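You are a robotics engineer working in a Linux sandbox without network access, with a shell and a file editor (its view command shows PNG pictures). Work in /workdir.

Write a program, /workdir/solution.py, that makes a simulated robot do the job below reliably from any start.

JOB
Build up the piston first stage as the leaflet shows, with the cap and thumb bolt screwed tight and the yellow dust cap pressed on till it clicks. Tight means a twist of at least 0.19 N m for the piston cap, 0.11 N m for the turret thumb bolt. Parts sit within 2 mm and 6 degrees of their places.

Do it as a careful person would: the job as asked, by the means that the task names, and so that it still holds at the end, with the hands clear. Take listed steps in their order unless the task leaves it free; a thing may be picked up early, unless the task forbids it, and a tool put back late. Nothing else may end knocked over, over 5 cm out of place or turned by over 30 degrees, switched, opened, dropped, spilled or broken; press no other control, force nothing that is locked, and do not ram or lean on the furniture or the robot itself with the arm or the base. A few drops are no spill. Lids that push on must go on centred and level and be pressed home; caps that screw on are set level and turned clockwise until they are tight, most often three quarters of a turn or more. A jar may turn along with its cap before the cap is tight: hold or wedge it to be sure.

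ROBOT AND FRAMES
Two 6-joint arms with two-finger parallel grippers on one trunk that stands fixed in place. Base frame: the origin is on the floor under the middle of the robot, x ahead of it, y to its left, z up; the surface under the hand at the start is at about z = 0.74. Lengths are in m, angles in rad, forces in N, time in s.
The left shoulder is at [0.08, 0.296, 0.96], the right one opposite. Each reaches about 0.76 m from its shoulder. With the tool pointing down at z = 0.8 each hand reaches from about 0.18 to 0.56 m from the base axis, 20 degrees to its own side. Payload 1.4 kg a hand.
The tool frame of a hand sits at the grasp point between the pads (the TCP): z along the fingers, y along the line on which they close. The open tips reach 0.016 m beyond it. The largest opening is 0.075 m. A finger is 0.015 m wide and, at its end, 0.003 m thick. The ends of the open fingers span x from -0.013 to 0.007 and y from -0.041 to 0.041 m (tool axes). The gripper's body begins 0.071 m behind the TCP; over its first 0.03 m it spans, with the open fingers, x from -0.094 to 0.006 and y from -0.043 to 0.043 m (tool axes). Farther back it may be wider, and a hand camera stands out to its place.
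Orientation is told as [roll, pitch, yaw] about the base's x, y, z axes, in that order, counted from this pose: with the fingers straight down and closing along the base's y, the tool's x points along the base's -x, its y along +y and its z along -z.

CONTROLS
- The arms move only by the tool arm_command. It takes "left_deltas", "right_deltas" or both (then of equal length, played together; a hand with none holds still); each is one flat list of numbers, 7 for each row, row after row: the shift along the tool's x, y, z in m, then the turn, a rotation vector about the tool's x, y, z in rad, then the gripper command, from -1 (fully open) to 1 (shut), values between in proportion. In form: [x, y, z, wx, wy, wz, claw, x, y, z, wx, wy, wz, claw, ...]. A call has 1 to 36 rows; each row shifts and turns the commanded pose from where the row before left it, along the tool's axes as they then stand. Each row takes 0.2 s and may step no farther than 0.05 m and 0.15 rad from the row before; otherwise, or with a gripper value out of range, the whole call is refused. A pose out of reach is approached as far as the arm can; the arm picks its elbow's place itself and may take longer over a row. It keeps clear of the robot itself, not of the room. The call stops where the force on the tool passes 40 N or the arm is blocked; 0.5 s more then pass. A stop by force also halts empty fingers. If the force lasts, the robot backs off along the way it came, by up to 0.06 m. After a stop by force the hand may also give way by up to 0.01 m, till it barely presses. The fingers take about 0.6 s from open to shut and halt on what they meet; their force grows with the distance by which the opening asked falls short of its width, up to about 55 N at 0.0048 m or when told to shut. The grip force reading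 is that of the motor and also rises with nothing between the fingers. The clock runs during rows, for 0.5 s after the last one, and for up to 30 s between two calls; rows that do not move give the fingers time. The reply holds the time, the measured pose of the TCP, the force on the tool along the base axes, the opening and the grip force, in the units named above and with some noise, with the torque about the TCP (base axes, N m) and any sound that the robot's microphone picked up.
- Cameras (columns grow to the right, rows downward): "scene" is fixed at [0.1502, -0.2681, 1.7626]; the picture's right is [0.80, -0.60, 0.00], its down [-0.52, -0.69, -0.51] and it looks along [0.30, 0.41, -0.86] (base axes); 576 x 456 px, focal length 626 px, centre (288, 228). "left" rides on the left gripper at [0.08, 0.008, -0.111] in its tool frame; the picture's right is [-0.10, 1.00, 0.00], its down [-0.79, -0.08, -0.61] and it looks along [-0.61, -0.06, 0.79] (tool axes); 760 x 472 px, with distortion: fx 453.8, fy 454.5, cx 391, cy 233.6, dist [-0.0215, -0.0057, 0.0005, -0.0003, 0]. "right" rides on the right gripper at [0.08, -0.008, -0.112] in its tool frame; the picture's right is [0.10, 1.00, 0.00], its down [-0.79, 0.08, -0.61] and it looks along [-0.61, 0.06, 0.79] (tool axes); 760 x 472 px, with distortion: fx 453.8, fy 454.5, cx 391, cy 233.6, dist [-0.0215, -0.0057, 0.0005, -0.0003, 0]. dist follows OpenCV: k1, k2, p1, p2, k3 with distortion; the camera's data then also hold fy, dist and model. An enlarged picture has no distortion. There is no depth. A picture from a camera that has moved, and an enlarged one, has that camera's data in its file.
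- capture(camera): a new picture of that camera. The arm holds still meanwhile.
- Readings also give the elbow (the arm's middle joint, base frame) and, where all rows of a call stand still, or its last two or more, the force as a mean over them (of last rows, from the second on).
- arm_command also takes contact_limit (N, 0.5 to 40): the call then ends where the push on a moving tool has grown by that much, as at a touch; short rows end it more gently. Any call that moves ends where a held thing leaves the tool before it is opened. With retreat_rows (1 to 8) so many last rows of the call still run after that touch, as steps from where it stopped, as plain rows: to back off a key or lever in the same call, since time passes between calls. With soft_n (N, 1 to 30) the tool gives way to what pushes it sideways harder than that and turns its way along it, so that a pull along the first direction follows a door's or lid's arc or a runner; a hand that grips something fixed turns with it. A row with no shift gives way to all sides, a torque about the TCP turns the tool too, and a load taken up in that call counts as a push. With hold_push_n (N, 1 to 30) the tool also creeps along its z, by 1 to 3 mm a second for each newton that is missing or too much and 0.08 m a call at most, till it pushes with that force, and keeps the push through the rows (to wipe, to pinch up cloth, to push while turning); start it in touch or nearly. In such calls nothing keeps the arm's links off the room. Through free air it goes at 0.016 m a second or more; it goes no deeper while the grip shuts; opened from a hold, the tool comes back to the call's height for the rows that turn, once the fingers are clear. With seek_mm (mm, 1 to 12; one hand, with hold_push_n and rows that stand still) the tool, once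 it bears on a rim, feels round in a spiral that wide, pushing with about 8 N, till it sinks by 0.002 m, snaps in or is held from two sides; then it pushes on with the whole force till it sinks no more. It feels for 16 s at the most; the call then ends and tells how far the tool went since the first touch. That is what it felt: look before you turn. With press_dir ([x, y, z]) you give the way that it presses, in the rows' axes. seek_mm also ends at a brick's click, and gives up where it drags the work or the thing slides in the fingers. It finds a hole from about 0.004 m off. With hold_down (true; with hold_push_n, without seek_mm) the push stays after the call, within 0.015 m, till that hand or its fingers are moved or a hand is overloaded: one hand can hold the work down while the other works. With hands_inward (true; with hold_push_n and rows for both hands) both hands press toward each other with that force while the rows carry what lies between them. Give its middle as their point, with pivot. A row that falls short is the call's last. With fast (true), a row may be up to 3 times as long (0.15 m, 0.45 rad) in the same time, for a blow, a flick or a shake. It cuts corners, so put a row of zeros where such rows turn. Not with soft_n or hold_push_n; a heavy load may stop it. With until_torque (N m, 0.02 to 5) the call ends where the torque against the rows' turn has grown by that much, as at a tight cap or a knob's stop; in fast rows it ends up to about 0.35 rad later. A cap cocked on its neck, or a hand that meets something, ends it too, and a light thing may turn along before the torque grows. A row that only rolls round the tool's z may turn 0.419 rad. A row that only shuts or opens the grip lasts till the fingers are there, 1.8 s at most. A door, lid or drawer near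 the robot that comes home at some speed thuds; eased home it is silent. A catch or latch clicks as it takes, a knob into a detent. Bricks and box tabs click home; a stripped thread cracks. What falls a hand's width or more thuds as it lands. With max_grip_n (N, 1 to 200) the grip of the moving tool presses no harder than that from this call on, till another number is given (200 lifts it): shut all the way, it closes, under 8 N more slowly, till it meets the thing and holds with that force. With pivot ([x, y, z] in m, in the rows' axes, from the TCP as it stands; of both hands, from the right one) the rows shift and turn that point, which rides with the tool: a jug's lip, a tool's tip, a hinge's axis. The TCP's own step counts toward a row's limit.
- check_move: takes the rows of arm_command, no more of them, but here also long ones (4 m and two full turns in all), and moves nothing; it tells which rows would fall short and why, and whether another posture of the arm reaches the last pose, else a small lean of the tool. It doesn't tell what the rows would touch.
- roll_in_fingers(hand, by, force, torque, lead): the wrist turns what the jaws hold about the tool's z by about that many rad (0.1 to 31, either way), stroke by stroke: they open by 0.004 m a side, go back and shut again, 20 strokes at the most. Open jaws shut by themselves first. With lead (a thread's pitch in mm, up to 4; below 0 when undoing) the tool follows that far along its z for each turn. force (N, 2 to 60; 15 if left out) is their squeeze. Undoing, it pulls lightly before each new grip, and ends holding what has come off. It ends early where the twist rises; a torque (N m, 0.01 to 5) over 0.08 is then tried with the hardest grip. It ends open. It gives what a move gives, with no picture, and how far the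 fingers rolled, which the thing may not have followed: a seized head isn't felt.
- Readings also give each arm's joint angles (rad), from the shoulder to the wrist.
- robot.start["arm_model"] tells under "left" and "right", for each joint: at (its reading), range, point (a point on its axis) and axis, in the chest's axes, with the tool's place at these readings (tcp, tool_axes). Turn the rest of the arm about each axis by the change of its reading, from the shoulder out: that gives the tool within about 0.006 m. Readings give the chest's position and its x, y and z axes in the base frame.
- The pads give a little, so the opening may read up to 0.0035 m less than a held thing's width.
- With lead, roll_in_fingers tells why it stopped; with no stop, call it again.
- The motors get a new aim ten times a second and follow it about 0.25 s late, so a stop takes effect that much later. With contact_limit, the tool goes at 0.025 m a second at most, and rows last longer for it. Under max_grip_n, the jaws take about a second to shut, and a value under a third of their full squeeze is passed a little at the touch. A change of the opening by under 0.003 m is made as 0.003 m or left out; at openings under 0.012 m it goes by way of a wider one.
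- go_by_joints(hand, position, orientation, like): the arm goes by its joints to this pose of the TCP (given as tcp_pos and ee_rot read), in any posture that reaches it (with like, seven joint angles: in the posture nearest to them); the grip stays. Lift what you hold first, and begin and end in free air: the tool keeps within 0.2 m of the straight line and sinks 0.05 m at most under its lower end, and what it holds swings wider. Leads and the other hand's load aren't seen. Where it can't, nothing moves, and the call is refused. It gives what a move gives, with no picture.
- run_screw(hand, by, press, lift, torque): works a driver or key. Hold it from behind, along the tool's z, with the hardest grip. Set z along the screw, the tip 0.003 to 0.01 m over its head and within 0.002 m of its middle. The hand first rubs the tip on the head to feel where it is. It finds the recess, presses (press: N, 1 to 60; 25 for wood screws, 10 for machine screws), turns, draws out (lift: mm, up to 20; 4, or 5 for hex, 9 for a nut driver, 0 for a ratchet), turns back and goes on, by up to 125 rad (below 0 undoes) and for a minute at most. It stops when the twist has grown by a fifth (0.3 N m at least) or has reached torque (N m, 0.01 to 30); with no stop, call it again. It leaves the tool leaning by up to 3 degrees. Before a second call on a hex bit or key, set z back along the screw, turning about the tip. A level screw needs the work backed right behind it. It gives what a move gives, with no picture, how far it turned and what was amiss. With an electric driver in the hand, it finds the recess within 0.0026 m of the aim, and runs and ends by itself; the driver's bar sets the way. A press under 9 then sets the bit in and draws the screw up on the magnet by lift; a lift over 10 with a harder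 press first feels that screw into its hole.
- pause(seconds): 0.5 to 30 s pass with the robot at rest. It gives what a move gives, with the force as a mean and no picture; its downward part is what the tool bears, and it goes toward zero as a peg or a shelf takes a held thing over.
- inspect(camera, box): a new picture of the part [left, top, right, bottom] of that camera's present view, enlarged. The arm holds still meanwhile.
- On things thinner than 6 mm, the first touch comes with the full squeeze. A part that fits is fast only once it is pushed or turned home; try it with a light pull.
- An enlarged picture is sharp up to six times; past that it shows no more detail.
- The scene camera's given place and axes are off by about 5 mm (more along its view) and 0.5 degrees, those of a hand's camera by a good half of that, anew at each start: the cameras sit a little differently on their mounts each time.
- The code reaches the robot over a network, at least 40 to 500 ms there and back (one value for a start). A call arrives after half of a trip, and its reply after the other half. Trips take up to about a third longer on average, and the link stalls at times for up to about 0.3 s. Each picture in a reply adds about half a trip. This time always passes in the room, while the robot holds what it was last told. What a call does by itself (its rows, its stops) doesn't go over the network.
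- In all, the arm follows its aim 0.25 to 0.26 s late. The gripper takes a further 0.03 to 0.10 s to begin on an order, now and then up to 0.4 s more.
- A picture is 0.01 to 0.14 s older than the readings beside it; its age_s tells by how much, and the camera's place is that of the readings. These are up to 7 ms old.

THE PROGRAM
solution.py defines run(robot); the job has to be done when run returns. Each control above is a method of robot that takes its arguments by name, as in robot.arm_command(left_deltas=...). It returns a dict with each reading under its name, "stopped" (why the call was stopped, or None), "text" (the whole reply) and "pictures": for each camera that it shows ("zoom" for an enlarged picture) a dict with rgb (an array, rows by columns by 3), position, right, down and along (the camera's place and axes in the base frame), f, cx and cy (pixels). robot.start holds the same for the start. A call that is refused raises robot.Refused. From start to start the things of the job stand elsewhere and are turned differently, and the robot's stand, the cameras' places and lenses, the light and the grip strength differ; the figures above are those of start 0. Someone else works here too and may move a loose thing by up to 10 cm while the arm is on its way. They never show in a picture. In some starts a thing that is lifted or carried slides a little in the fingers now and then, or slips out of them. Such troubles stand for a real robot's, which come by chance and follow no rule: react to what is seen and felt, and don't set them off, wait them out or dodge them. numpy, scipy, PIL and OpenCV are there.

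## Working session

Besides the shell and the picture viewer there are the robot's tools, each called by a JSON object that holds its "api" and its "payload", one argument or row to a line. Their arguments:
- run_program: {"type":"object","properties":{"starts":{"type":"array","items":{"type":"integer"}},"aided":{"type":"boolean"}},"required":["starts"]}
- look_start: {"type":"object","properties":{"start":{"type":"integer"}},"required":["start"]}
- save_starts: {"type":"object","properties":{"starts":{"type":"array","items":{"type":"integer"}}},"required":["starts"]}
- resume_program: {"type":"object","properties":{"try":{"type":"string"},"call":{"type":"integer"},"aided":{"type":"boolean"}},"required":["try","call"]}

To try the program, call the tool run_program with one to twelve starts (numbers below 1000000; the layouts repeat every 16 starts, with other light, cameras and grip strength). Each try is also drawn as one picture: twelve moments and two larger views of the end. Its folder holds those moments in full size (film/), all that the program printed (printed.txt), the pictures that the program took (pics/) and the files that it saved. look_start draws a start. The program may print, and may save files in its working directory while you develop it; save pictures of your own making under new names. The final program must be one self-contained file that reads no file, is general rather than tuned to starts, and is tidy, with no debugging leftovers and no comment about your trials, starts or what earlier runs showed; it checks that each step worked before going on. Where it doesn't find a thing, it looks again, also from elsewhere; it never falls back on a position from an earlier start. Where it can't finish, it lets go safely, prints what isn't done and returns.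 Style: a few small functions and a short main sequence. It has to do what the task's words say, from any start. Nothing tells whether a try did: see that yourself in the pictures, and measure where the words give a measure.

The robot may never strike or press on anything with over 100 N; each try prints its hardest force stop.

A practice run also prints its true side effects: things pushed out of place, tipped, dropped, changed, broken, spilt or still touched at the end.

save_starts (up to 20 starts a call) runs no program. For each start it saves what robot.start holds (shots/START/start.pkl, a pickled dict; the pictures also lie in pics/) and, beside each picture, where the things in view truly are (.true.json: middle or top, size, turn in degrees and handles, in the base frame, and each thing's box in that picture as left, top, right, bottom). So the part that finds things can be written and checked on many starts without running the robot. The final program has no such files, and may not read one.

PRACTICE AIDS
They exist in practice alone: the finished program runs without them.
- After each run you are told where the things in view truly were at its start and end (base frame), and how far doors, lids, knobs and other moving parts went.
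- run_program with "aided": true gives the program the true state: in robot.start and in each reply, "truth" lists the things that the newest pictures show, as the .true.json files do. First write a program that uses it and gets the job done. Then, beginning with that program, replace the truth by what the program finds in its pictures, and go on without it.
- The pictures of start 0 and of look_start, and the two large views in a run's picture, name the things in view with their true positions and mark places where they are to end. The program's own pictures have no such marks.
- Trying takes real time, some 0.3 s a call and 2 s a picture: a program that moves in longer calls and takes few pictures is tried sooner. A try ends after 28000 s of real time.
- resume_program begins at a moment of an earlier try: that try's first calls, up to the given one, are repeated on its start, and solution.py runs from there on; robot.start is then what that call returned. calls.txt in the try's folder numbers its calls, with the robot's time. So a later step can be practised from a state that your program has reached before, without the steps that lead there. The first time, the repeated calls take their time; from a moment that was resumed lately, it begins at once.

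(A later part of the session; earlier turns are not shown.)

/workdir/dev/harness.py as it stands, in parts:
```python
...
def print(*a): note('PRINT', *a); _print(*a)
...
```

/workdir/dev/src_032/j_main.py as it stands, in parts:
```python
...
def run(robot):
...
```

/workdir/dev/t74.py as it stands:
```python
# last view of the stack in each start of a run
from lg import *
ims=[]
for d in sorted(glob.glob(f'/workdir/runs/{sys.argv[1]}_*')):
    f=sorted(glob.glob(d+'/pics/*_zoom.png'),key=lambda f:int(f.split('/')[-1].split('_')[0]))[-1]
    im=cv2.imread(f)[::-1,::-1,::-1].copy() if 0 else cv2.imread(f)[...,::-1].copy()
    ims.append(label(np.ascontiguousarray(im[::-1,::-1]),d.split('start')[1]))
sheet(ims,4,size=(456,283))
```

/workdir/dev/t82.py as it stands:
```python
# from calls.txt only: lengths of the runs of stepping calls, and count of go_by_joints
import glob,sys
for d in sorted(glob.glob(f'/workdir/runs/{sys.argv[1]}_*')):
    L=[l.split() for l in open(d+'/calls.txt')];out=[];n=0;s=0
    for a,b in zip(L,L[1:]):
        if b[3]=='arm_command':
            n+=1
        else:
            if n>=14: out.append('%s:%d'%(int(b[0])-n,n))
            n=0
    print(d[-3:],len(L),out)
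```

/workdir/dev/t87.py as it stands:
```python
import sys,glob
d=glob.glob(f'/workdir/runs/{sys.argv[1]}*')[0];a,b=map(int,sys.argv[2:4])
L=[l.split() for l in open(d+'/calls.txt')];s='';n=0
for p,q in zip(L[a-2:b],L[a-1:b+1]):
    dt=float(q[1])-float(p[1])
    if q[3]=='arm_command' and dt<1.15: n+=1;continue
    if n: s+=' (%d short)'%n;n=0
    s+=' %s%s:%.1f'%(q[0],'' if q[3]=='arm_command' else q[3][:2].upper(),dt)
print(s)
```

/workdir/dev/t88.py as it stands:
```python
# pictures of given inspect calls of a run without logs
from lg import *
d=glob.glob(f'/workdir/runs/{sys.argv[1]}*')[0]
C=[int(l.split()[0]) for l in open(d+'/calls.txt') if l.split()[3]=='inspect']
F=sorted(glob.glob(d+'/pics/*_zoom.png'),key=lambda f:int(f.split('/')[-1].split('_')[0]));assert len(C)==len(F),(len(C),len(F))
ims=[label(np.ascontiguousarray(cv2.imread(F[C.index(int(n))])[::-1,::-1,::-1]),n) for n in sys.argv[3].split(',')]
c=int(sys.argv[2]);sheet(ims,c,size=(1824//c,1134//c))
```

{"api": "run_program", "payload": {
  "starts": [169,171,156,157,159,162,163,165,168,176,185,187]
}}

```text
start 169: the program ran to its end; ended at 1067 s after 638 calls; force stops 0; side effects: none; picture: runs/032_start169/film.png
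truly, at the start (base frame, m): valve seat middle [0.391, 0.099, 0.759], turned -59.0 degrees; spring shim middle [0.435, 0.26, 0.761], turned -90.0 degrees; main spring middle [0.529, 0.238, 0.765], turned -168.0 degrees; piston middle [0.414, 0.359, 0.762], turned -110.0 degrees; swivel washer middle [0.43, -0.055, 0.761], turned -90.0 degrees; port turret middle [0.623, -0.199, 0.762], turned -136.0 degrees; piston cap middle [0.542, 0.302, 0.772], turned -130.0 degrees; turret thumb bolt middle [0.486, -0.088, 0.763], turned -99.0 degrees; inlet dust cap middle [0.599, -0.083, 0.761], turned -104.0 degrees; first stage body middle [0.53, 0.07, 0.794], turned -90.0 degrees; first stage job board middle [0.505, 0.07, 0.755], turned -90.0 degrees
truly, at the end (base frame, m): valve seat middle [0.53, 0.07, 0.817], turned -14.0 degrees; spring shim middle [0.531, 0.069, 0.83], turned -60.0 degrees; main spring middle [0.531, 0.07, 0.846], turned -123.0 degrees; piston middle [0.53, 0.07, 0.847], turned -95.0 degrees; swivel washer middle [0.53, 0.07, 0.877], turned -2.0 degrees; port turret middle [0.53, 0.07, 0.89], turned -2.0 degrees; piston cap middle [0.53, 0.07, 0.86], turned -101.0 degrees; turret thumb bolt middle [0.53, 0.07, 0.902], turned -87.0 degrees; inlet dust cap middle [0.482, 0.07, 0.802], turned -90.0 degrees
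all parts are mounted

start 171: the program ran to its end; ended at 1354 s after 705 calls; force stops 0; side effects: none; picture: runs/032_start171/film.png
truly, at the start (base frame, m): valve seat middle [0.576, 0.244, 0.759], turned -149.0 degrees; spring shim middle [0.435, 0.16, 0.761], turned -90.0 degrees; main spring middle [0.511, 0.127, 0.765], turned 152.0 degrees; piston middle [0.575, 0.138, 0.773], turned 16.0 degrees; swivel washer middle [0.43, -0.155, 0.761], turned -90.0 degrees; port turret middle [0.575, -0.151, 0.762], turned -77.0 degrees; piston cap middle [0.376, 0.213, 0.772], turned 156.0 degrees; turret thumb bolt middle [0.394, 0.024, 0.763], turned 42.0 degrees; inlet dust cap middle [0.384, -0.289, 0.761], turned -108.0 degrees; first stage body middle [0.53, -0.03, 0.794], turned -90.0 degrees; first stage job board middle [0.505, -0.03, 0.755], turned -90.0 degrees
truly, at the end (base frame, m): spring shim middle [0.531, -0.03, 0.83], turned -165.0 degrees; main spring middle [0.53, -0.03, 0.846], turned -176.0 degrees; port turret middle [0.531, -0.03, 0.89], turned -24.0 degrees; piston cap middle [0.53, -0.03, 0.86], turned 141.0 degrees; turret thumb bolt middle [0.53, -0.03, 0.902], turned -3.0 degrees; inlet dust cap middle [0.482, -0.03, 0.802], turned -90.0 degrees
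all parts are mounted

start 156: the program ran to its end; ended at 2392 s after 1053 calls; force stops 0; side effects: none; picture: runs/032_start156/film.png
truly, at the start (base frame, m): valve seat middle [0.324, -0.301, 0.759], turned -111.0 degrees; spring shim middle [0.285, 0.11, 0.761], turned -90.0 degrees; main spring middle [0.264, 0.002, 0.765], turned 62.0 degrees; piston middle [0.469, 0.172, 0.773], turned 75.0 degrees; swivel washer middle [0.28, -0.205, 0.761], turned -90.0 degrees; port turret middle [0.266, -0.37, 0.758], turned 93.0 degrees; piston cap middle [0.426, 0.104, 0.772], turned 44.0 degrees; turret thumb bolt middle [0.477, -0.295, 0.763], turned -90.0 degrees; inlet dust cap middle [0.243, -0.11, 0.761], turned 133.0 degrees; first stage body middle [0.38, -0.08, 0.794], turned -90.0 degrees; first stage job board middle [0.355, -0.08, 0.755], turned -90.0 degrees; first stage leaflet middle [0.639, -0.134, 0.873], turned -87.0 degrees; blue hose middle [0.502, -0.505, 0.744]
truly, at the end (base frame, m): spring shim middle [0.38, -0.079, 0.83], turned -90.0 degrees; main spring middle [0.38, -0.08, 0.846], turned 114.0 degrees; swivel washer middle [0.38, -0.08, 0.877], turned 165.0 degrees; port turret middle [0.166, -0.411, 0.751], turned 135.0 degrees; piston cap middle [0.38, -0.08, 0.86], turned -163.0 degrees; turret thumb bolt middle [0.477, -0.295, 0.763], turned -90.0 degrees; inlet dust cap middle [0.243, -0.11, 0.761], turned 133.0 degrees; blue hose middle [0.502, -0.505, 0.744]; first stage body middle [0.38, -0.08, 0.794], turned -90.0 degrees; red hose middle [0.502, -0.623, 0.744]; first stage job board middle [0.355, -0.08, 0.755], turned -90.0 degrees; blue hose plug middle [0.607, -0.473, 0.747], turned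 -90.0 degrees
trying again: stopped in row 6 (right hand): the held thing left the tool; the commanded pose is now the measured one
trying again: the turret is not where it was
trying again: stopped in row 6 (right hand): the held thing left the tool; the commanded pose is now the measured one
trying again: no way to take hold of the turret
trying again: the turret is not where it was
trying again: no way to take hold of the turret
trying again: no way to take hold of the turret
trying again: no way to take hold of the turret
trying again: no way to take hold of the turret
trying again: no way to take hold of the turret
trying again: no way to take hold of the turret
trying again: no way to take hold of the turret
trying again: no way to take hold of the turret
trying again: the turret is not where it was
trying again: no way to take hold of the turret
not done: turret, bolt, dust

start 157: the program ran to its end; ended at 1146 s after 664 calls; force stops 0; side effects: none; picture: runs/032_start157/film.png
truly, at the start (base frame, m): valve seat middle [0.539, 0.236, 0.759], turned -119.0 degrees; spring shim middle [0.335, 0.21, 0.761], turned -90.0 degrees; main spring middle [0.422, 0.219, 0.765], turned 178.0 degrees; piston middle [0.284, 0.02, 0.773], turned 158.0 degrees; swivel washer middle [0.33, -0.105, 0.761], turned -90.0 degrees; port turret middle [0.309, -0.268, 0.759], turned 176.0 degrees; piston cap middle [0.285, 0.278, 0.772], turned -50.0 degrees; turret thumb bolt middle [0.293, -0.052, 0.763], turned -73.0 degrees; inlet dust cap middle [0.486, -0.215, 0.761], turned 175.0 degrees; first stage body middle [0.43, 0.02, 0.794], turned -90.0 degrees; first stage job board middle [0.405, 0.02, 0.755], turned -90.0 degrees; first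 stage leaflet middle [0.705, 0.057, 0.873], turned -90.0 degrees
truly, at the end (base frame, m): valve seat middle [0.43, 0.02, 0.817], turned -74.0 degrees; spring shim middle [0.43, 0.02, 0.83], turned -153.0 degrees; main spring middle [0.43, 0.02, 0.846], turned -107.0 degrees; piston middle [0.43, 0.02, 0.847], turned -142.0 degrees; port turret middle [0.43, 0.02, 0.89], turned -50.0 degrees; piston cap middle [0.43, 0.02, 0.86], turned 176.0 degrees; turret thumb bolt middle [0.43, 0.02, 0.902], turned -15.0 degrees; inlet dust cap middle [0.381, 0.02, 0.802], turned -90.0 degrees; blue hose middle [0.552, -0.405, 0.744]; red hose middle [0.552, -0.523, 0.744]
all parts are mounted

start 159: the program ran to its end; ended at 1224 s after 634 calls; force stops 0; side effects: none; picture: runs/032_start159/film.png
truly, at the start (base frame, m): valve seat middle [0.428, 0.091, 0.759], turned -111.0 degrees; spring shim middle [0.385, 0.16, 0.761], turned -90.0 degrees; main spring middle [0.326, 0.021, 0.765], turned -15.0 degrees; piston middle [0.415, 0.226, 0.773], turned 13.0 degrees; swivel washer middle [0.38, -0.155, 0.761], turned -90.0 degrees; port turret middle [0.344, -0.22, 0.762], turned -101.0 degrees; piston cap middle [0.538, 0.11, 0.772], turned 121.0 degrees; turret thumb bolt middle [0.336, 0.079, 0.763], turned -105.0 degrees; inlet dust cap middle [0.548, -0.246, 0.761], turned -65.0 degrees; first stage body middle [0.48, -0.03, 0.794], turned -90.0 degrees; first stage job board middle [0.455, -0.03, 0.755], turned -90.0 degrees
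truly, at the end (base frame, m): valve seat middle [0.481, -0.03, 0.817], turned -171.0 degrees; spring shim middle [0.48, -0.03, 0.83], turned -104.0 degrees; main spring middle [0.48, -0.03, 0.846], turned -65.0 degrees; piston middle [0.48, -0.03, 0.847], turned -78.0 degrees; swivel washer middle [0.481, -0.029, 0.877], turned -56.0 degrees; port turret middle [0.481, -0.03, 0.89], turned 4.0 degrees; piston cap middle [0.481, -0.03, 0.86], turned -115.0 degrees; turret thumb bolt middle [0.481, -0.03, 0.902], turned -110.0 degrees; inlet dust cap middle [0.432, -0.03, 0.802], turned 90.0 degrees; blue hose middle [0.602, -0.455, 0.744]
trying again: the spring is not where it was
all parts are mounted

start 162: the program ran to its end; ended at 1368 s after 686 calls; force stops 0; side effects: none; picture: runs/032_start162/film.png
truly, at the start (base frame, m): valve seat middle [0.539, 0.128, 0.759], turned 127.0 degrees; spring shim middle [0.335, 0.16, 0.761], turned -90.0 degrees; main spring middle [0.31, -0.056, 0.765], turned -171.0 degrees; piston middle [0.356, 0.339, 0.762], turned 124.0 degrees; swivel washer middle [0.33, -0.155, 0.761], turned -90.0 degrees; port turret middle [0.368, -0.274, 0.762], turned 174.0 degrees; piston cap middle [0.4, 0.198, 0.772], turned 25.0 degrees; turret thumb bolt middle [0.426, -0.211, 0.763], turned -106.0 degrees; inlet dust cap middle [0.482, -0.15, 0.761], turned -59.0 degrees; first stage body middle [0.43, -0.03, 0.794], turned -90.0 degrees; first stage job board middle [0.405, -0.03, 0.755], turned -90.0 degrees; first stage leaflet middle [0.673, 0.021, 0.873], turned -89.0 degrees
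truly, at the end (base frame, m): valve seat middle [0.43, -0.03, 0.817], turned 157.0 degrees; spring shim middle [0.43, -0.03, 0.83], turned -150.0 degrees; main spring middle [0.431, -0.03, 0.846], turned 84.0 degrees; piston middle [0.43, -0.03, 0.847], turned 146.0 degrees; swivel washer middle [0.431, -0.03, 0.877], turned -44.0 degrees; piston cap middle [0.43, -0.03, 0.86], turned -30.0 degrees; turret thumb bolt middle [0.43, -0.03, 0.902], turned -148.0 degrees; inlet dust cap middle [0.381, -0.03, 0.802], turned 90.0 degrees; blue hose middle [0.552, -0.455, 0.744]; red hose middle [0.552, -0.573, 0.744]
trying again: the piston lies at another angle
trying again: the left arm fell short
all parts are mounted

start 163: the program ran to its end; ended at 1412 s after 799 calls; force stops 0; side effects: none; picture: runs/032_start163/film.png
truly, at the start (base frame, m): valve seat middle [0.642, 0.141, 0.759], turned -149.0 degrees; spring shim middle [0.435, 0.21, 0.761], turned -90.0 degrees; main spring middle [0.336, 0.091, 0.753], turned -84.0 degrees; piston middle [0.417, 0.089, 0.773], turned -7.0 degrees; swivel washer middle [0.43, -0.105, 0.761], turned -90.0 degrees; port turret middle [0.417, -0.24, 0.762], turned -36.0 degrees; piston cap middle [0.622, 0.048, 0.772], turned 178.0 degrees; turret thumb bolt middle [0.505, 0.208, 0.763], turned 110.0 degrees; inlet dust cap middle [0.418, -0.059, 0.761], turned -82.0 degrees; first stage body middle [0.53, 0.02, 0.794], turned -90.0 degrees; first stage job board middle [0.505, 0.02, 0.755], turned -90.0 degrees
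truly, at the end (base frame, m): valve seat middle [0.53, 0.019, 0.817], turned -163.0 degrees; spring shim middle [0.53, 0.019, 0.83], turned -165.0 degrees; main spring middle [0.53, 0.02, 0.846], turned -117.0 degrees; piston middle [0.53, 0.019, 0.847], turned -37.0 degrees; swivel washer middle [0.53, 0.02, 0.877], turned -4.0 degrees; port turret middle [0.53, 0.02, 0.89], turned -4.0 degrees; piston cap middle [0.53, 0.02, 0.86], turned 130.0 degrees; turret thumb bolt middle [0.53, 0.02, 0.902], turned 48.0 degrees; inlet dust cap middle [0.481, 0.02, 0.802], turned 90.0 degrees
trying again: stopped in row 4 (left hand): the held thing left the tool; the commanded pose is now the measured one
all parts are mounted

start 165: the program ran to its end; ended at 1273 s after 592 calls; force stops 0; side effects: none; picture: runs/032_start165/film.png
truly, at the start (base frame, m): valve seat middle [0.406, 0.307, 0.759], turned -8.0 degrees; spring shim middle [0.335, 0.26, 0.761], turned -90.0 degrees; main spring middle [0.344, 0.159, 0.765], turned 100.0 degrees; piston middle [0.268, 0.326, 0.773], turned 89.0 degrees; swivel washer middle [0.33, -0.055, 0.761], turned -90.0 degrees; port turret middle [0.305, 0.026, 0.762], turned 32.0 degrees; piston cap middle [0.265, 0.165, 0.772], turned 79.0 degrees; turret thumb bolt middle [0.294, -0.194, 0.763], turned 54.0 degrees; inlet dust cap middle [0.485, -0.118, 0.761], turned -43.0 degrees; first stage body middle [0.43, 0.07, 0.794], turned -90.0 degrees; first stage job board middle [0.405, 0.07, 0.755], turned -90.0 degrees; first stage leaflet middle [0.688, 0.145, 0.873], turned -91.0 degrees
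truly, at the end (base frame, m): valve seat middle [0.43, 0.07, 0.817], turned -23.0 degrees; spring shim middle [0.429, 0.07, 0.83], turned -30.0 degrees; main spring middle [0.43, 0.069, 0.846], turned 162.0 degrees; swivel washer middle [0.43, 0.07, 0.877], turned -136.0 degrees; port turret middle [0.43, 0.069, 0.89], turned 66.0 degrees; piston cap middle [0.43, 0.07, 0.86], turned -161.0 degrees; turret thumb bolt middle [0.43, 0.07, 0.902], turned 93.0 degrees; inlet dust cap middle [0.381, 0.07, 0.802], turned 90.0 degrees; blue hose middle [0.552, -0.355, 0.744]; red hose middle [0.552, -0.473, 0.744]; green hose middle [0.552, -0.591, 0.744]
all parts are mounted

start 168: the program ran to its end; ended at 1292 s after 778 calls; force stops 0; side effects: none; picture: runs/032_start168/film.png
truly, at the start (base frame, m): valve seat middle [0.386, 0.109, 0.759], turned -123.0 degrees; spring shim middle [0.335, 0.11, 0.761], turned -90.0 degrees; main spring middle [0.524, 0.077, 0.765], turned -179.0 degrees; piston middle [0.513, 0.136, 0.773], turned 155.0 degrees; swivel washer middle [0.33, -0.205, 0.761], turned -90.0 degrees; port turret middle [0.291, -0.025, 0.762], turned 155.0 degrees; piston cap middle [0.341, 0.244, 0.761], turned 86.0 degrees; turret thumb bolt middle [0.28, -0.327, 0.763], turned -71.0 degrees; inlet dust cap middle [0.36, 0.023, 0.761], turned -22.0 degrees; first stage body middle [0.43, -0.08, 0.794], turned -90.0 degrees; first stage job board middle [0.405, -0.08, 0.755], turned -90.0 degrees; first stage leaflet middle [0.681, -0.07, 0.873], turned -88.0 degrees
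truly, at the end (base frame, m): valve seat middle [0.43, -0.08, 0.817], turned -123.0 degrees; spring shim middle [0.43, -0.08, 0.83], turned 180.0 degrees; main spring middle [0.43, -0.081, 0.846], turned -147.0 degrees; piston middle [0.43, -0.08, 0.847], turned 123.0 degrees; port turret middle [0.43, -0.08, 0.89], turned 134.0 degrees; piston cap middle [0.43, -0.08, 0.86], turned -104.0 degrees; inlet dust cap middle [0.381, -0.08, 0.802], turned -90.0 degrees; blue hose middle [0.553, -0.505, 0.744]; first stage body middle [0.43, -0.08, 0.794], turned -90.0 degrees; first stage job board middle [0.405, -0.08, 0.755], turned -90.0 degrees
trying again: the shim does not go in
trying again: stopped in row 6 (right hand): the held thing left the tool; the commanded pose is now the measured one
all parts are mounted

start 176: the program ran to its end; ended at 1171 s after 666 calls; force stops 0; side effects: none; picture: runs/032_start176/film.png
truly, at the start (base frame, m): valve seat middle [0.357, 0.113, 0.748], turned 148.0 degrees; spring shim middle [0.435, 0.26, 0.761], turned -90.0 degrees; main spring middle [0.624, 0.32, 0.765], turned 59.0 degrees; piston middle [0.446, 0.173, 0.773], turned 70.0 degrees; swivel washer middle [0.43, -0.055, 0.761], turned -90.0 degrees; port turret middle [0.39, 0.049, 0.762], turned -77.0 degrees; piston cap middle [0.45, 0.341, 0.772], turned 9.0 degrees; turret thumb bolt middle [0.633, 0.242, 0.763], turned -47.0 degrees; inlet dust cap middle [0.61, -0.133, 0.761], turned 71.0 degrees; first stage body middle [0.53, 0.07, 0.794], turned -90.0 degrees; first stage job board middle [0.505, 0.07, 0.755], turned -90.0 degrees
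truly, at the end (base frame, m): valve seat middle [0.53, 0.07, 0.817], turned 118.0 degrees; spring shim middle [0.531, 0.07, 0.83], turned -180.0 degrees; main spring middle [0.53, 0.069, 0.846], turned 24.0 degrees; piston middle [0.53, 0.07, 0.847], turned 106.0 degrees; swivel washer middle [0.53, 0.07, 0.877], turned -122.0 degrees; port turret middle [0.53, 0.07, 0.89], turned -46.0 degrees; piston cap middle [0.53, 0.07, 0.86], turned 153.0 degrees; turret thumb bolt middle [0.53, 0.07, 0.902], turned -79.0 degrees; inlet dust cap middle [0.481, 0.07, 0.802], turned 90.0 degrees
trying again: stopped in row 4 (left hand): the held thing left the tool; the commanded pose is now the measured one
all parts are mounted

start 185: the program ran to its end; ended at 1153 s after 697 calls; force stops 0; side effects: none; picture: runs/032_start185/film.png
truly, at the start (base frame, m): valve seat middle [0.391, 0.099, 0.759], turned -59.0 degrees; spring shim middle [0.435, 0.26, 0.761], turned -90.0 degrees; main spring middle [0.529, 0.238, 0.765], turned -168.0 degrees; piston middle [0.414, 0.359, 0.762], turned -110.0 degrees; swivel washer middle [0.43, -0.055, 0.761], turned -90.0 degrees; port turret middle [0.623, -0.199, 0.762], turned -136.0 degrees; piston cap middle [0.542, 0.302, 0.772], turned -130.0 degrees; turret thumb bolt middle [0.486, -0.088, 0.763], turned -99.0 degrees; inlet dust cap middle [0.599, -0.083, 0.761], turned -104.0 degrees; red hose middle [0.652, -0.473, 0.744]; blue hose middle [0.652, -0.355, 0.744]
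truly, at the end (base frame, m): spring shim middle [0.531, 0.07, 0.83], turned 180.0 degrees; port turret middle [0.531, 0.07, 0.89], turned -76.0 degrees; piston cap middle [0.53, 0.07, 0.86], turned -105.0 degrees; turret thumb bolt middle [0.53, 0.07, 0.902], turned -88.0 degrees; inlet dust cap middle [0.482, 0.07, 0.802], turned -90.0 degrees
all parts are mounted

start 187: the program ran to its end; ended at 1124 s after 672 calls; force stops 0; side effects: none; picture: runs/032_start187/film.png
truly, at the start (base frame, m): valve seat middle [0.576, 0.244, 0.759], turned -149.0 degrees; spring shim middle [0.435, 0.16, 0.761], turned -90.0 degrees; main spring middle [0.511, 0.127, 0.765], turned 152.0 degrees; piston middle [0.575, 0.138, 0.773], turned 16.0 degrees; swivel washer middle [0.43, -0.155, 0.761], turned -90.0 degrees; port turret middle [0.575, -0.151, 0.762], turned -77.0 degrees; piston cap middle [0.376, 0.213, 0.772], turned 156.0 degrees; turret thumb bolt middle [0.394, 0.024, 0.763], turned 42.0 degrees; inlet dust cap middle [0.384, -0.289, 0.761], turned -108.0 degrees; first stage body middle [0.53, -0.03, 0.794], turned -90.0 degrees; first stage job board middle [0.505, -0.03, 0.755], turned -90.0 degrees
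truly, at the end (base frame, m): spring shim middle [0.531, -0.03, 0.83], turned -120.0 degrees; main spring middle [0.53, -0.03, 0.846], turned -166.0 degrees; port turret middle [0.531, -0.03, 0.89], turned 18.0 degrees; piston cap middle [0.53, -0.03, 0.86], turned 141.0 degrees; turret thumb bolt middle [0.53, -0.03, 0.902], turned 17.0 degrees; inlet dust cap middle [0.482, -0.03, 0.802], turned 90.0 degrees
trying again: the dust is not where it was
all parts are mounted
```

```bash
cd /workdir; md5sum solution.py dev/final_032.py runs/032_start187/solution.py
python3 dev/t82.py 032; python3 dev/t74.py 032; cp m.png m2.png; python3 - <<'E'
import cv2,numpy as np,glob
ims=[]
for s in (169,171,156,157,159,162,163,165,168,176,185,187):
    im=cv2.imread(f'/workdir/runs/032_start{s}/film.png')[600:,60:580]
    im=cv2.resize(im,(456,351));cv2.putText(im,str(s),(5,20),0,.7,(0,255,255),2);ims.append(im)
cv2.imwrite('/workdir/m10.png',np.vstack([np.hstack(ims[k:k+4]) for k in (0,4,8)]))
E
python3 dev/t87.py 032_start156 400 620
```

```text
8b7cabdb0c821f1ed2c6046d85fdfe8f  solution.py
8b7cabdb0c821f1ed2c6046d85fdfe8f  dev/final_032.py
8b7cabdb0c821f1ed2c6046d85fdfe8f  runs/032_start187/solution.py
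156 1053 ['242:70']
157 664 ['271:71', '464:120']
159 634 ['252:84', '456:126']
162 686 ['163:15', '292:70', '488:121', '615:15']
163 799 ['351:117', '604:130']
165 592 ['226:70', '405:112', '526:15']
168 778 ['396:69', '588:106', '703:14']
169 638 ['270:82', '465:117']
171 705 ['287:94', '512:128']
176 666 ['276:84', '474:121']
185 697 ['242:83', '469:171']
187 672 ['257:94', '483:127']
 400IN:0.2 401:1.9 402IN:0.2 403IN:0.3 404:3.2 405GO:1.0 406:5.2 407IN:0.2 408:5.9 409GO:0.9 410:5.3 411IN:0.2 412:5.4 413GO:0.9 414:5.7 415IN:0.1 416:5.8 417GO:0.9 418:5.2 419IN:0.2 420IN:0.3 421IN:0.4 422:5.3 423IN:0.2 424IN:0.8 425:5.7 426GO:0.9 427:3.8 428IN:0.2 429:3.8 430IN:0.2 431:3.2 432IN:0.1 433IN:0.5 434IN:7.7 435IN:7.6 436IN:1.3 437:4.0 438IN:0.1 439IN:0.3 440:8.6 441IN:0.2 442IN:0.3 443:7.5 444IN:0.2 445:4.3 446IN:0.2 447IN:0.3 448:8.4 449IN:0.1 450:3.6 451IN:0.2 452IN:0.2 453:9.8 454IN:0.2 455IN:0.2 456:10.3 457IN:0.1 458:5.4 459IN:0.2 460:1.8 461IN:0.2 462:1.9 463IN:0.1 464IN:0.3 465IN:4.8 466:5.5 467GO:0.9 468:5.3 469IN:0.2 470:6.0 471GO:0.9 472:5.2 473IN:0.2 474:5.3 475GO:0.9 476:5.8 477IN:0.2 478:5.7 479GO:0.8 480:5.3 481IN:0.1 482:7.3 483GO:0.9 484:3.8 485IN:0.2 486IN:0.3 487IN:6.1 488:8.7 489IN:0.1 490:2.6 491IN:0.1 492:2.3 493IN:0.2 494:4.4 495IN:0.2 496:4.9 497IN:0.2 498:3.6 499IN:0.1 500IN:0.3 501:8.7 502IN:0.2 503IN:0.3 504:10.6 505IN:0.2 506:5.3 507IN:0.2 508:1.9 509IN:0.2 510:1.8 511IN:0.2 512IN:0.3 513:5.5 514GO:0.9 515:5.0 516IN:0.2 517:6.0 518GO:0.8 519:5.3 520IN:0.2 521:5.3 522GO:0.9 523:5.7 524IN:0.2 525:5.7 526GO:0.9 527:5.3 528IN:0.1 (1 short) 530:6.6 531IN:0.2 532:8.5 533IN:0.2 534IN:0.3 535IN:6.2 536:9.5 537IN:0.1 538:2.6 539IN:0.1 540:2.3 541IN:0.2 542:4.3 543IN:0.2 544:5.0 545IN:0.2 546:3.5 547IN:0.2 548IN:0.3 549:9.6 550IN:0.2 551IN:0.3 552:10.0 553IN:0.2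 554:5.3 555IN:0.2 556:1.9 557IN:0.2 558:1.9 559IN:0.1 560IN:0.3 561IN:3.2 562:9.0 563IN:0.2 564:4.6 565IN:0.2 566:2.5 567IN:0.2 568:2.3 569IN:0.2 570:4.4 571IN:0.1 572IN:0.3 573:8.5 574IN:0.1 575:3.6 576IN:0.2 577IN:0.2 578:8.9 579IN:0.2 580IN:0.3 581:9.6 582IN:0.2 583:5.3 584IN:0.2 585:1.9 586IN:0.2 587:1.9 588IN:0.2 589IN:0.3 590IN:3.5 591:9.4 592IN:0.2 593:4.6 594IN:0.1 595:2.6 596IN:0.1 597:2.4 598IN:0.2 599:4.3 600IN:0.2 601:4.9 602IN:0.2 603:3.5 604IN:0.2 605IN:0.3 606:9.2 607IN:0.2 608IN:0.3 609:10.2 610IN:0.1 611:5.4 612IN:0.2 613:1.9 614IN:0.1 615:2.0 616IN:0.1 617IN:0.3 618IN:3.7 619:7.2 620GO:0.9 621:5.1
```

View /workdir/m2.png

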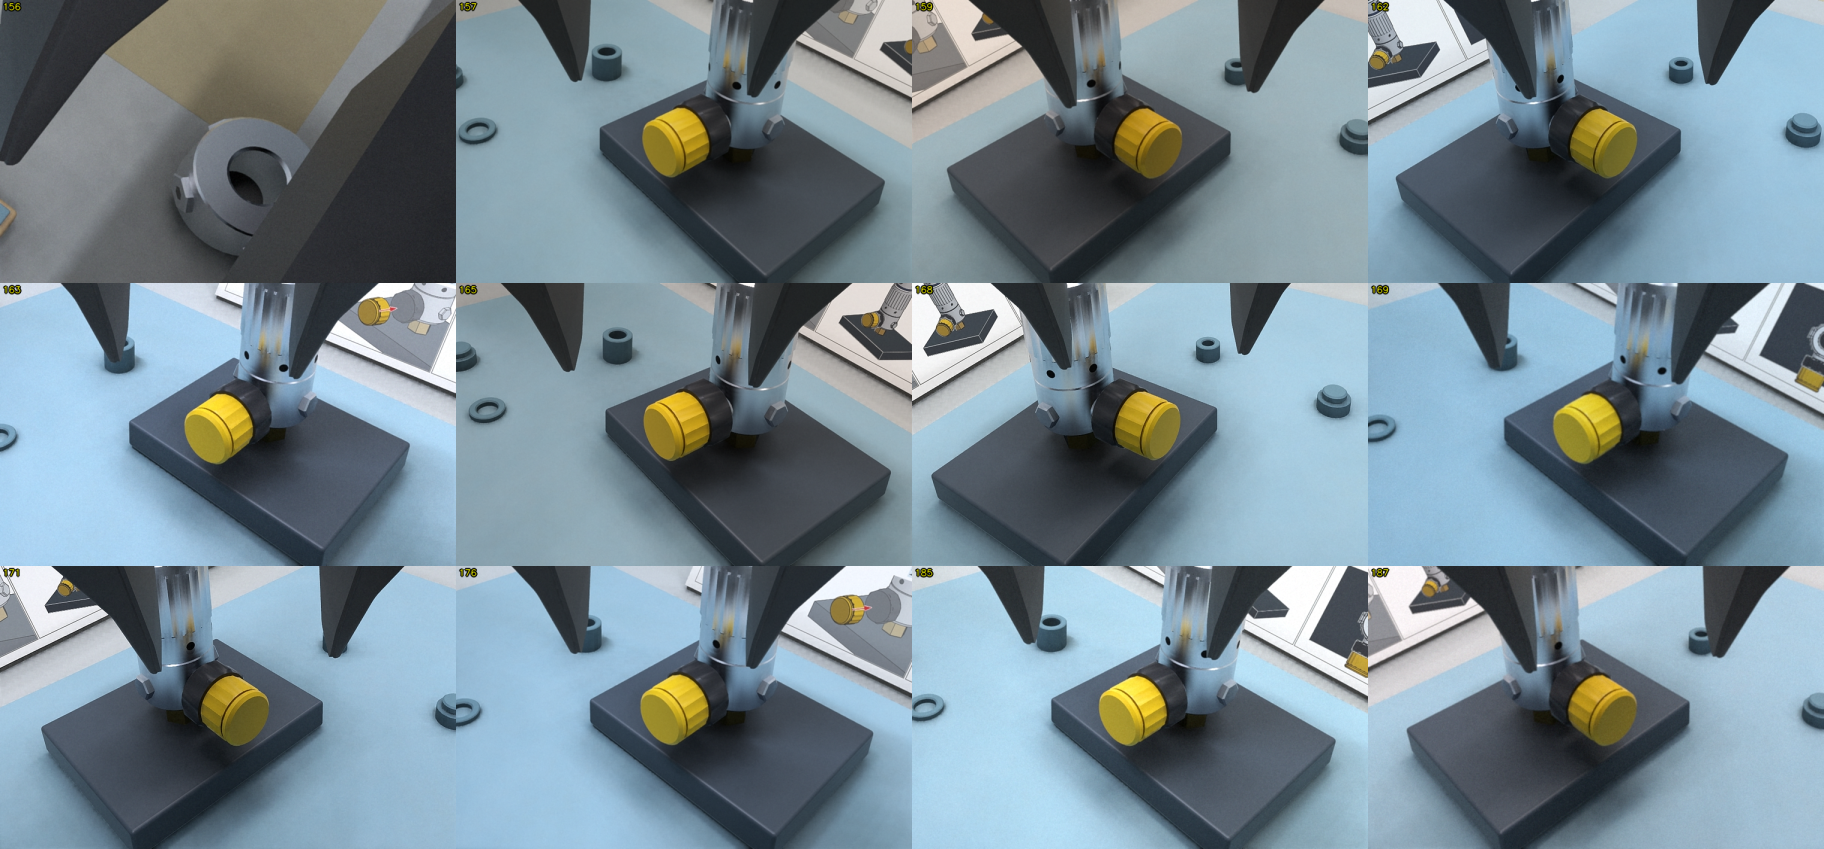

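View /workdir/m10.png

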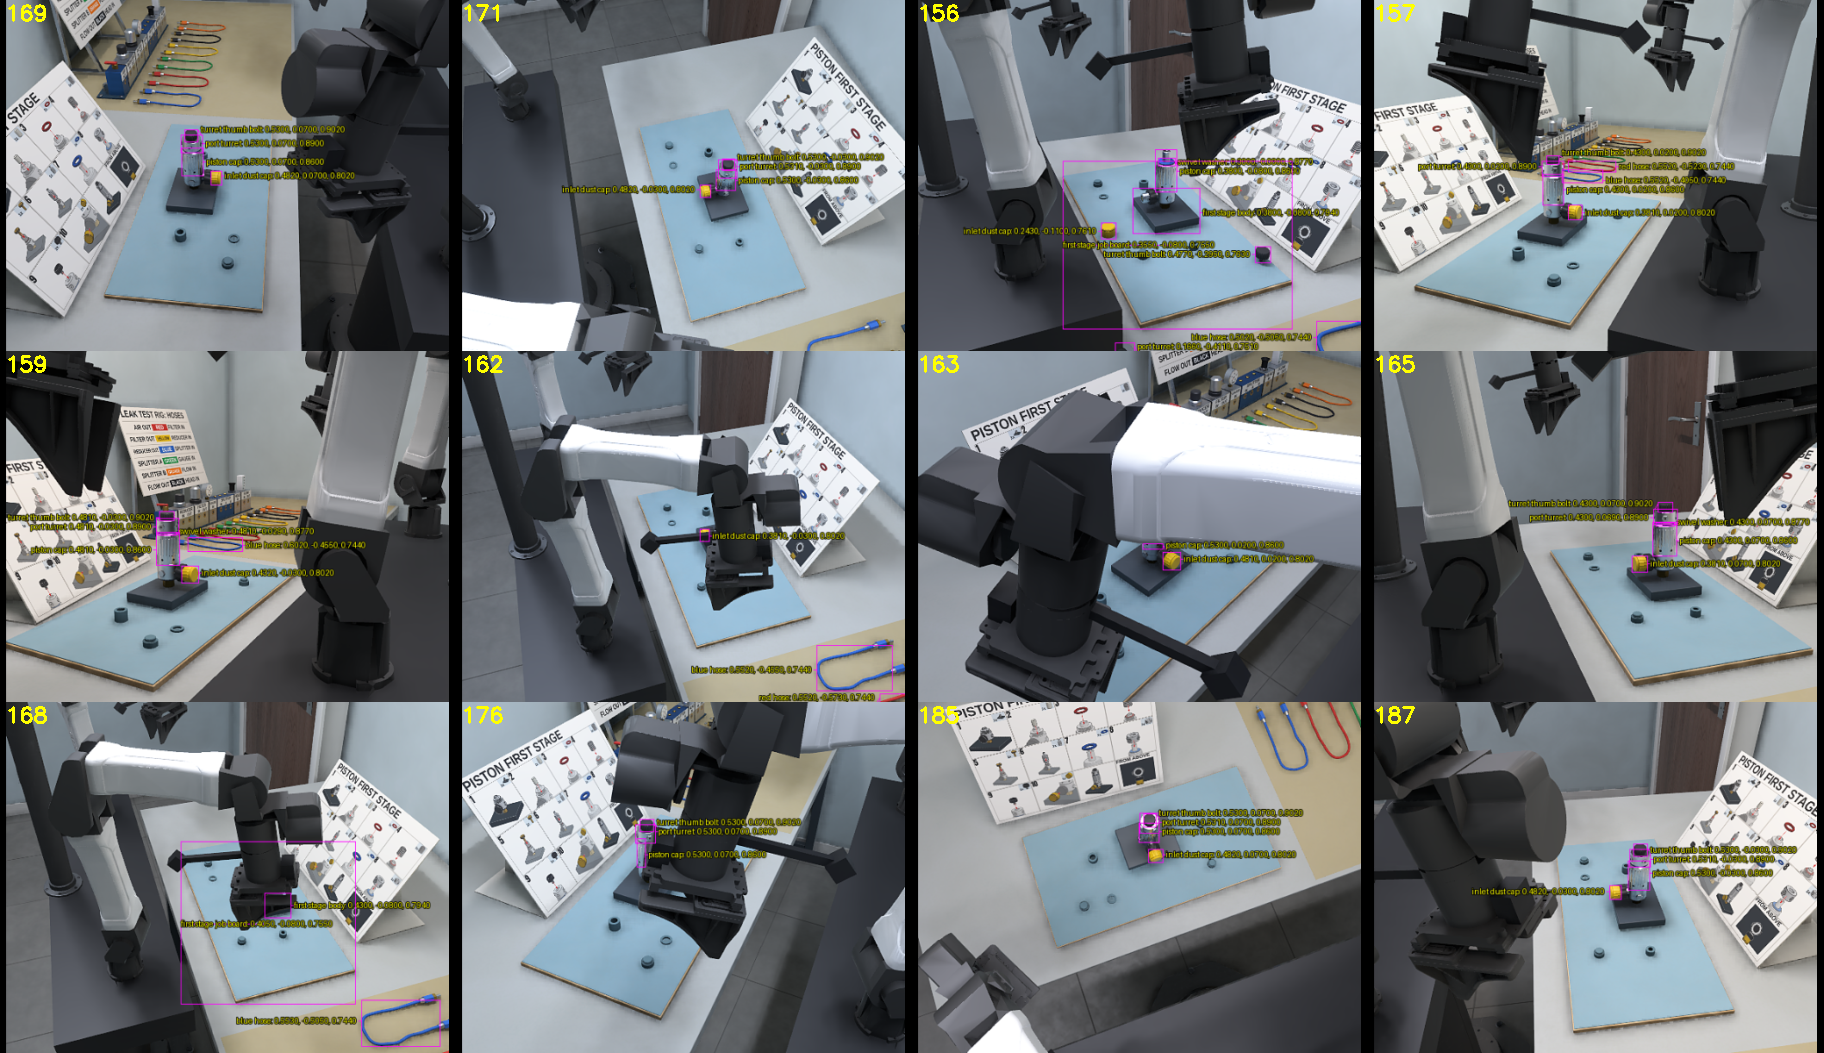

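View /workdir/runs/032_start156/film.png

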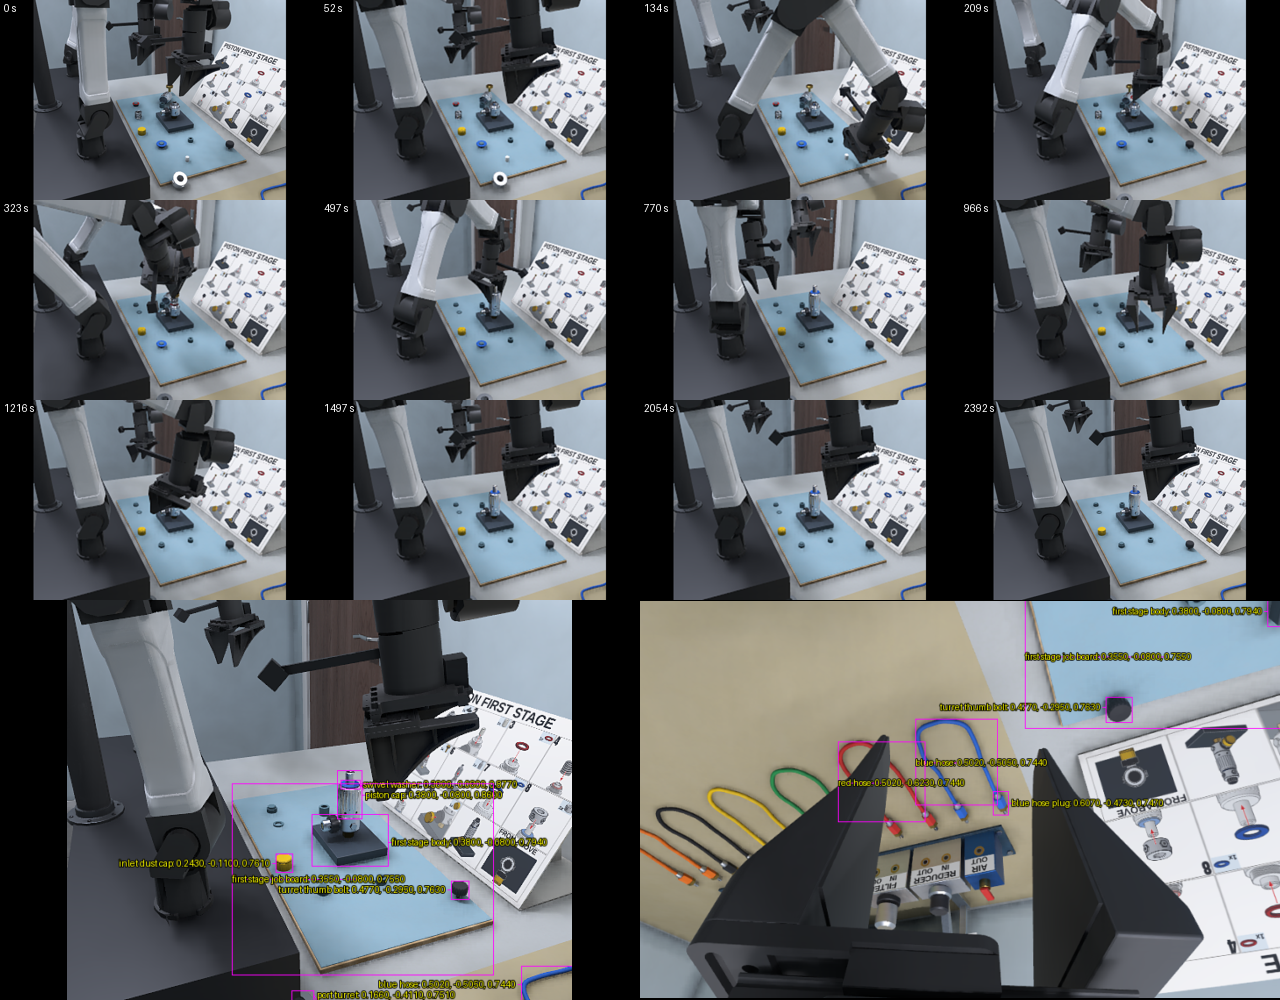

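```bash
cd /workdir; python3 dev/t87.py 032_start156 45 245 | tr ' ' '\n' | grep IN | cut -dI -f1 | tr '\n' ' '; echo; python3 dev/t87.py 032_start156 310 402; python3 dev/t87.py 032_start168 690 705; python3 - <<'E'
import subprocess,cv2,numpy as np
C=lambda s:[int(l.split()[0]) for l in open(f'/workdir/runs/032_start{s}/calls.txt') if l.split()[3]=='inspect']
a=[c for c in C(156) if 312<c<403];print(a)
subprocess.run(['python3','dev/t88.py','032_start156','6',','.join(map(str,a[:42]))]);x=cv2.imread('m.png')
b=[c for c in C(168) if c>690][:1]+[c for c in C(168) if c>700][-8:-3]
subprocess.run(['python3','dev/t88.py','032_start168','6',','.join(map(str,b))]);y=cv2.imread('m.png')
cv2.imwrite('m.png',np.vstack([x,y]))
E
```

```text
45 47 48 53 57 66 67 68 70 71 76 78 84 85 89 90 93 94 97 98 100 101 104 108 111 113 122 123 127 128 130 131 133 134 137 142 144 151 152 154 155 157 158 161 166 169 177 178 181 182 185 186 188 189 191 192 195 200 202 209 210 213 214 219 220 222 223 226 227 229 230 233 238 241 
 310:1.4 311:1.9 312IN:0.1 313:1.9 314:2.3 315IN:0.2 316:3.1 317IN:0.1 318:2.3 319:1.6 320:1.7 321:6.1 322:4.0 323IN:0.1 324IN:0.6 325:2.8 326:1.9 327:1.9 328IN:0.1 329IN:0.7 330:2.4 331:1.8 332:1.9 333IN:0.3 334IN:0.6 335:1.9 336IN:0.2 337IN:0.6 338:2.1 339IN:0.2 340IN:0.7 341:1.6 342:1.4 343IN:0.2 344:4.6 345GO:0.9 346:1.3 347:3.8 348IN:0.2 349:6.0 350IN:0.2 351:5.0 352IN:0.2 353:2.5 354IN:0.2 355:2.5 356IN:0.1 357:4.5 358IN:0.1 359:5.0 360IN:0.2 361IN:0.3 362:4.4 363GO:0.9 (1 short) 365:2.8 366IN:0.1 367:3.2 368IN:0.1 369:2.4 370:1.7 371:1.7 372:1.6 373:2.1 374GO:0.9 375:1.2 376:1.6 377:4.0 378IN:0.1 379:2.9 380IN:0.2 381:2.6 382IN:0.1 383:2.4 384IN:0.2 385:4.3 386IN:0.2 387:5.0 388IN:0.1 389:3.7 390IN:0.1 391IN:0.3 392:5.5 393IN:0.2 394IN:0.3 395:5.8 396IN:0.2 397:5.4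 398IN:0.2 399:1.9 400IN:0.2 401:1.9 402IN:0.2 403IN:0.3
 (1 short) 691:1.4 692:1.4 693:2.5 694IN:0.1 695:5.4 696GO:0.8 (1 short) 698:4.0 699IN:0.1 700:3.1 701:1.8 702IN:0.0 703:2.2 704:1.6 705:2.4 706:1.6
[315, 317, 323, 324, 328, 329, 333, 334, 336, 337, 339, 340, 343, 348, 350, 352, 354, 356, 358, 360, 361, 366, 368, 378, 380, 382, 384, 386, 388, 390, 391, 393, 394, 396, 398, 400, 402]
```

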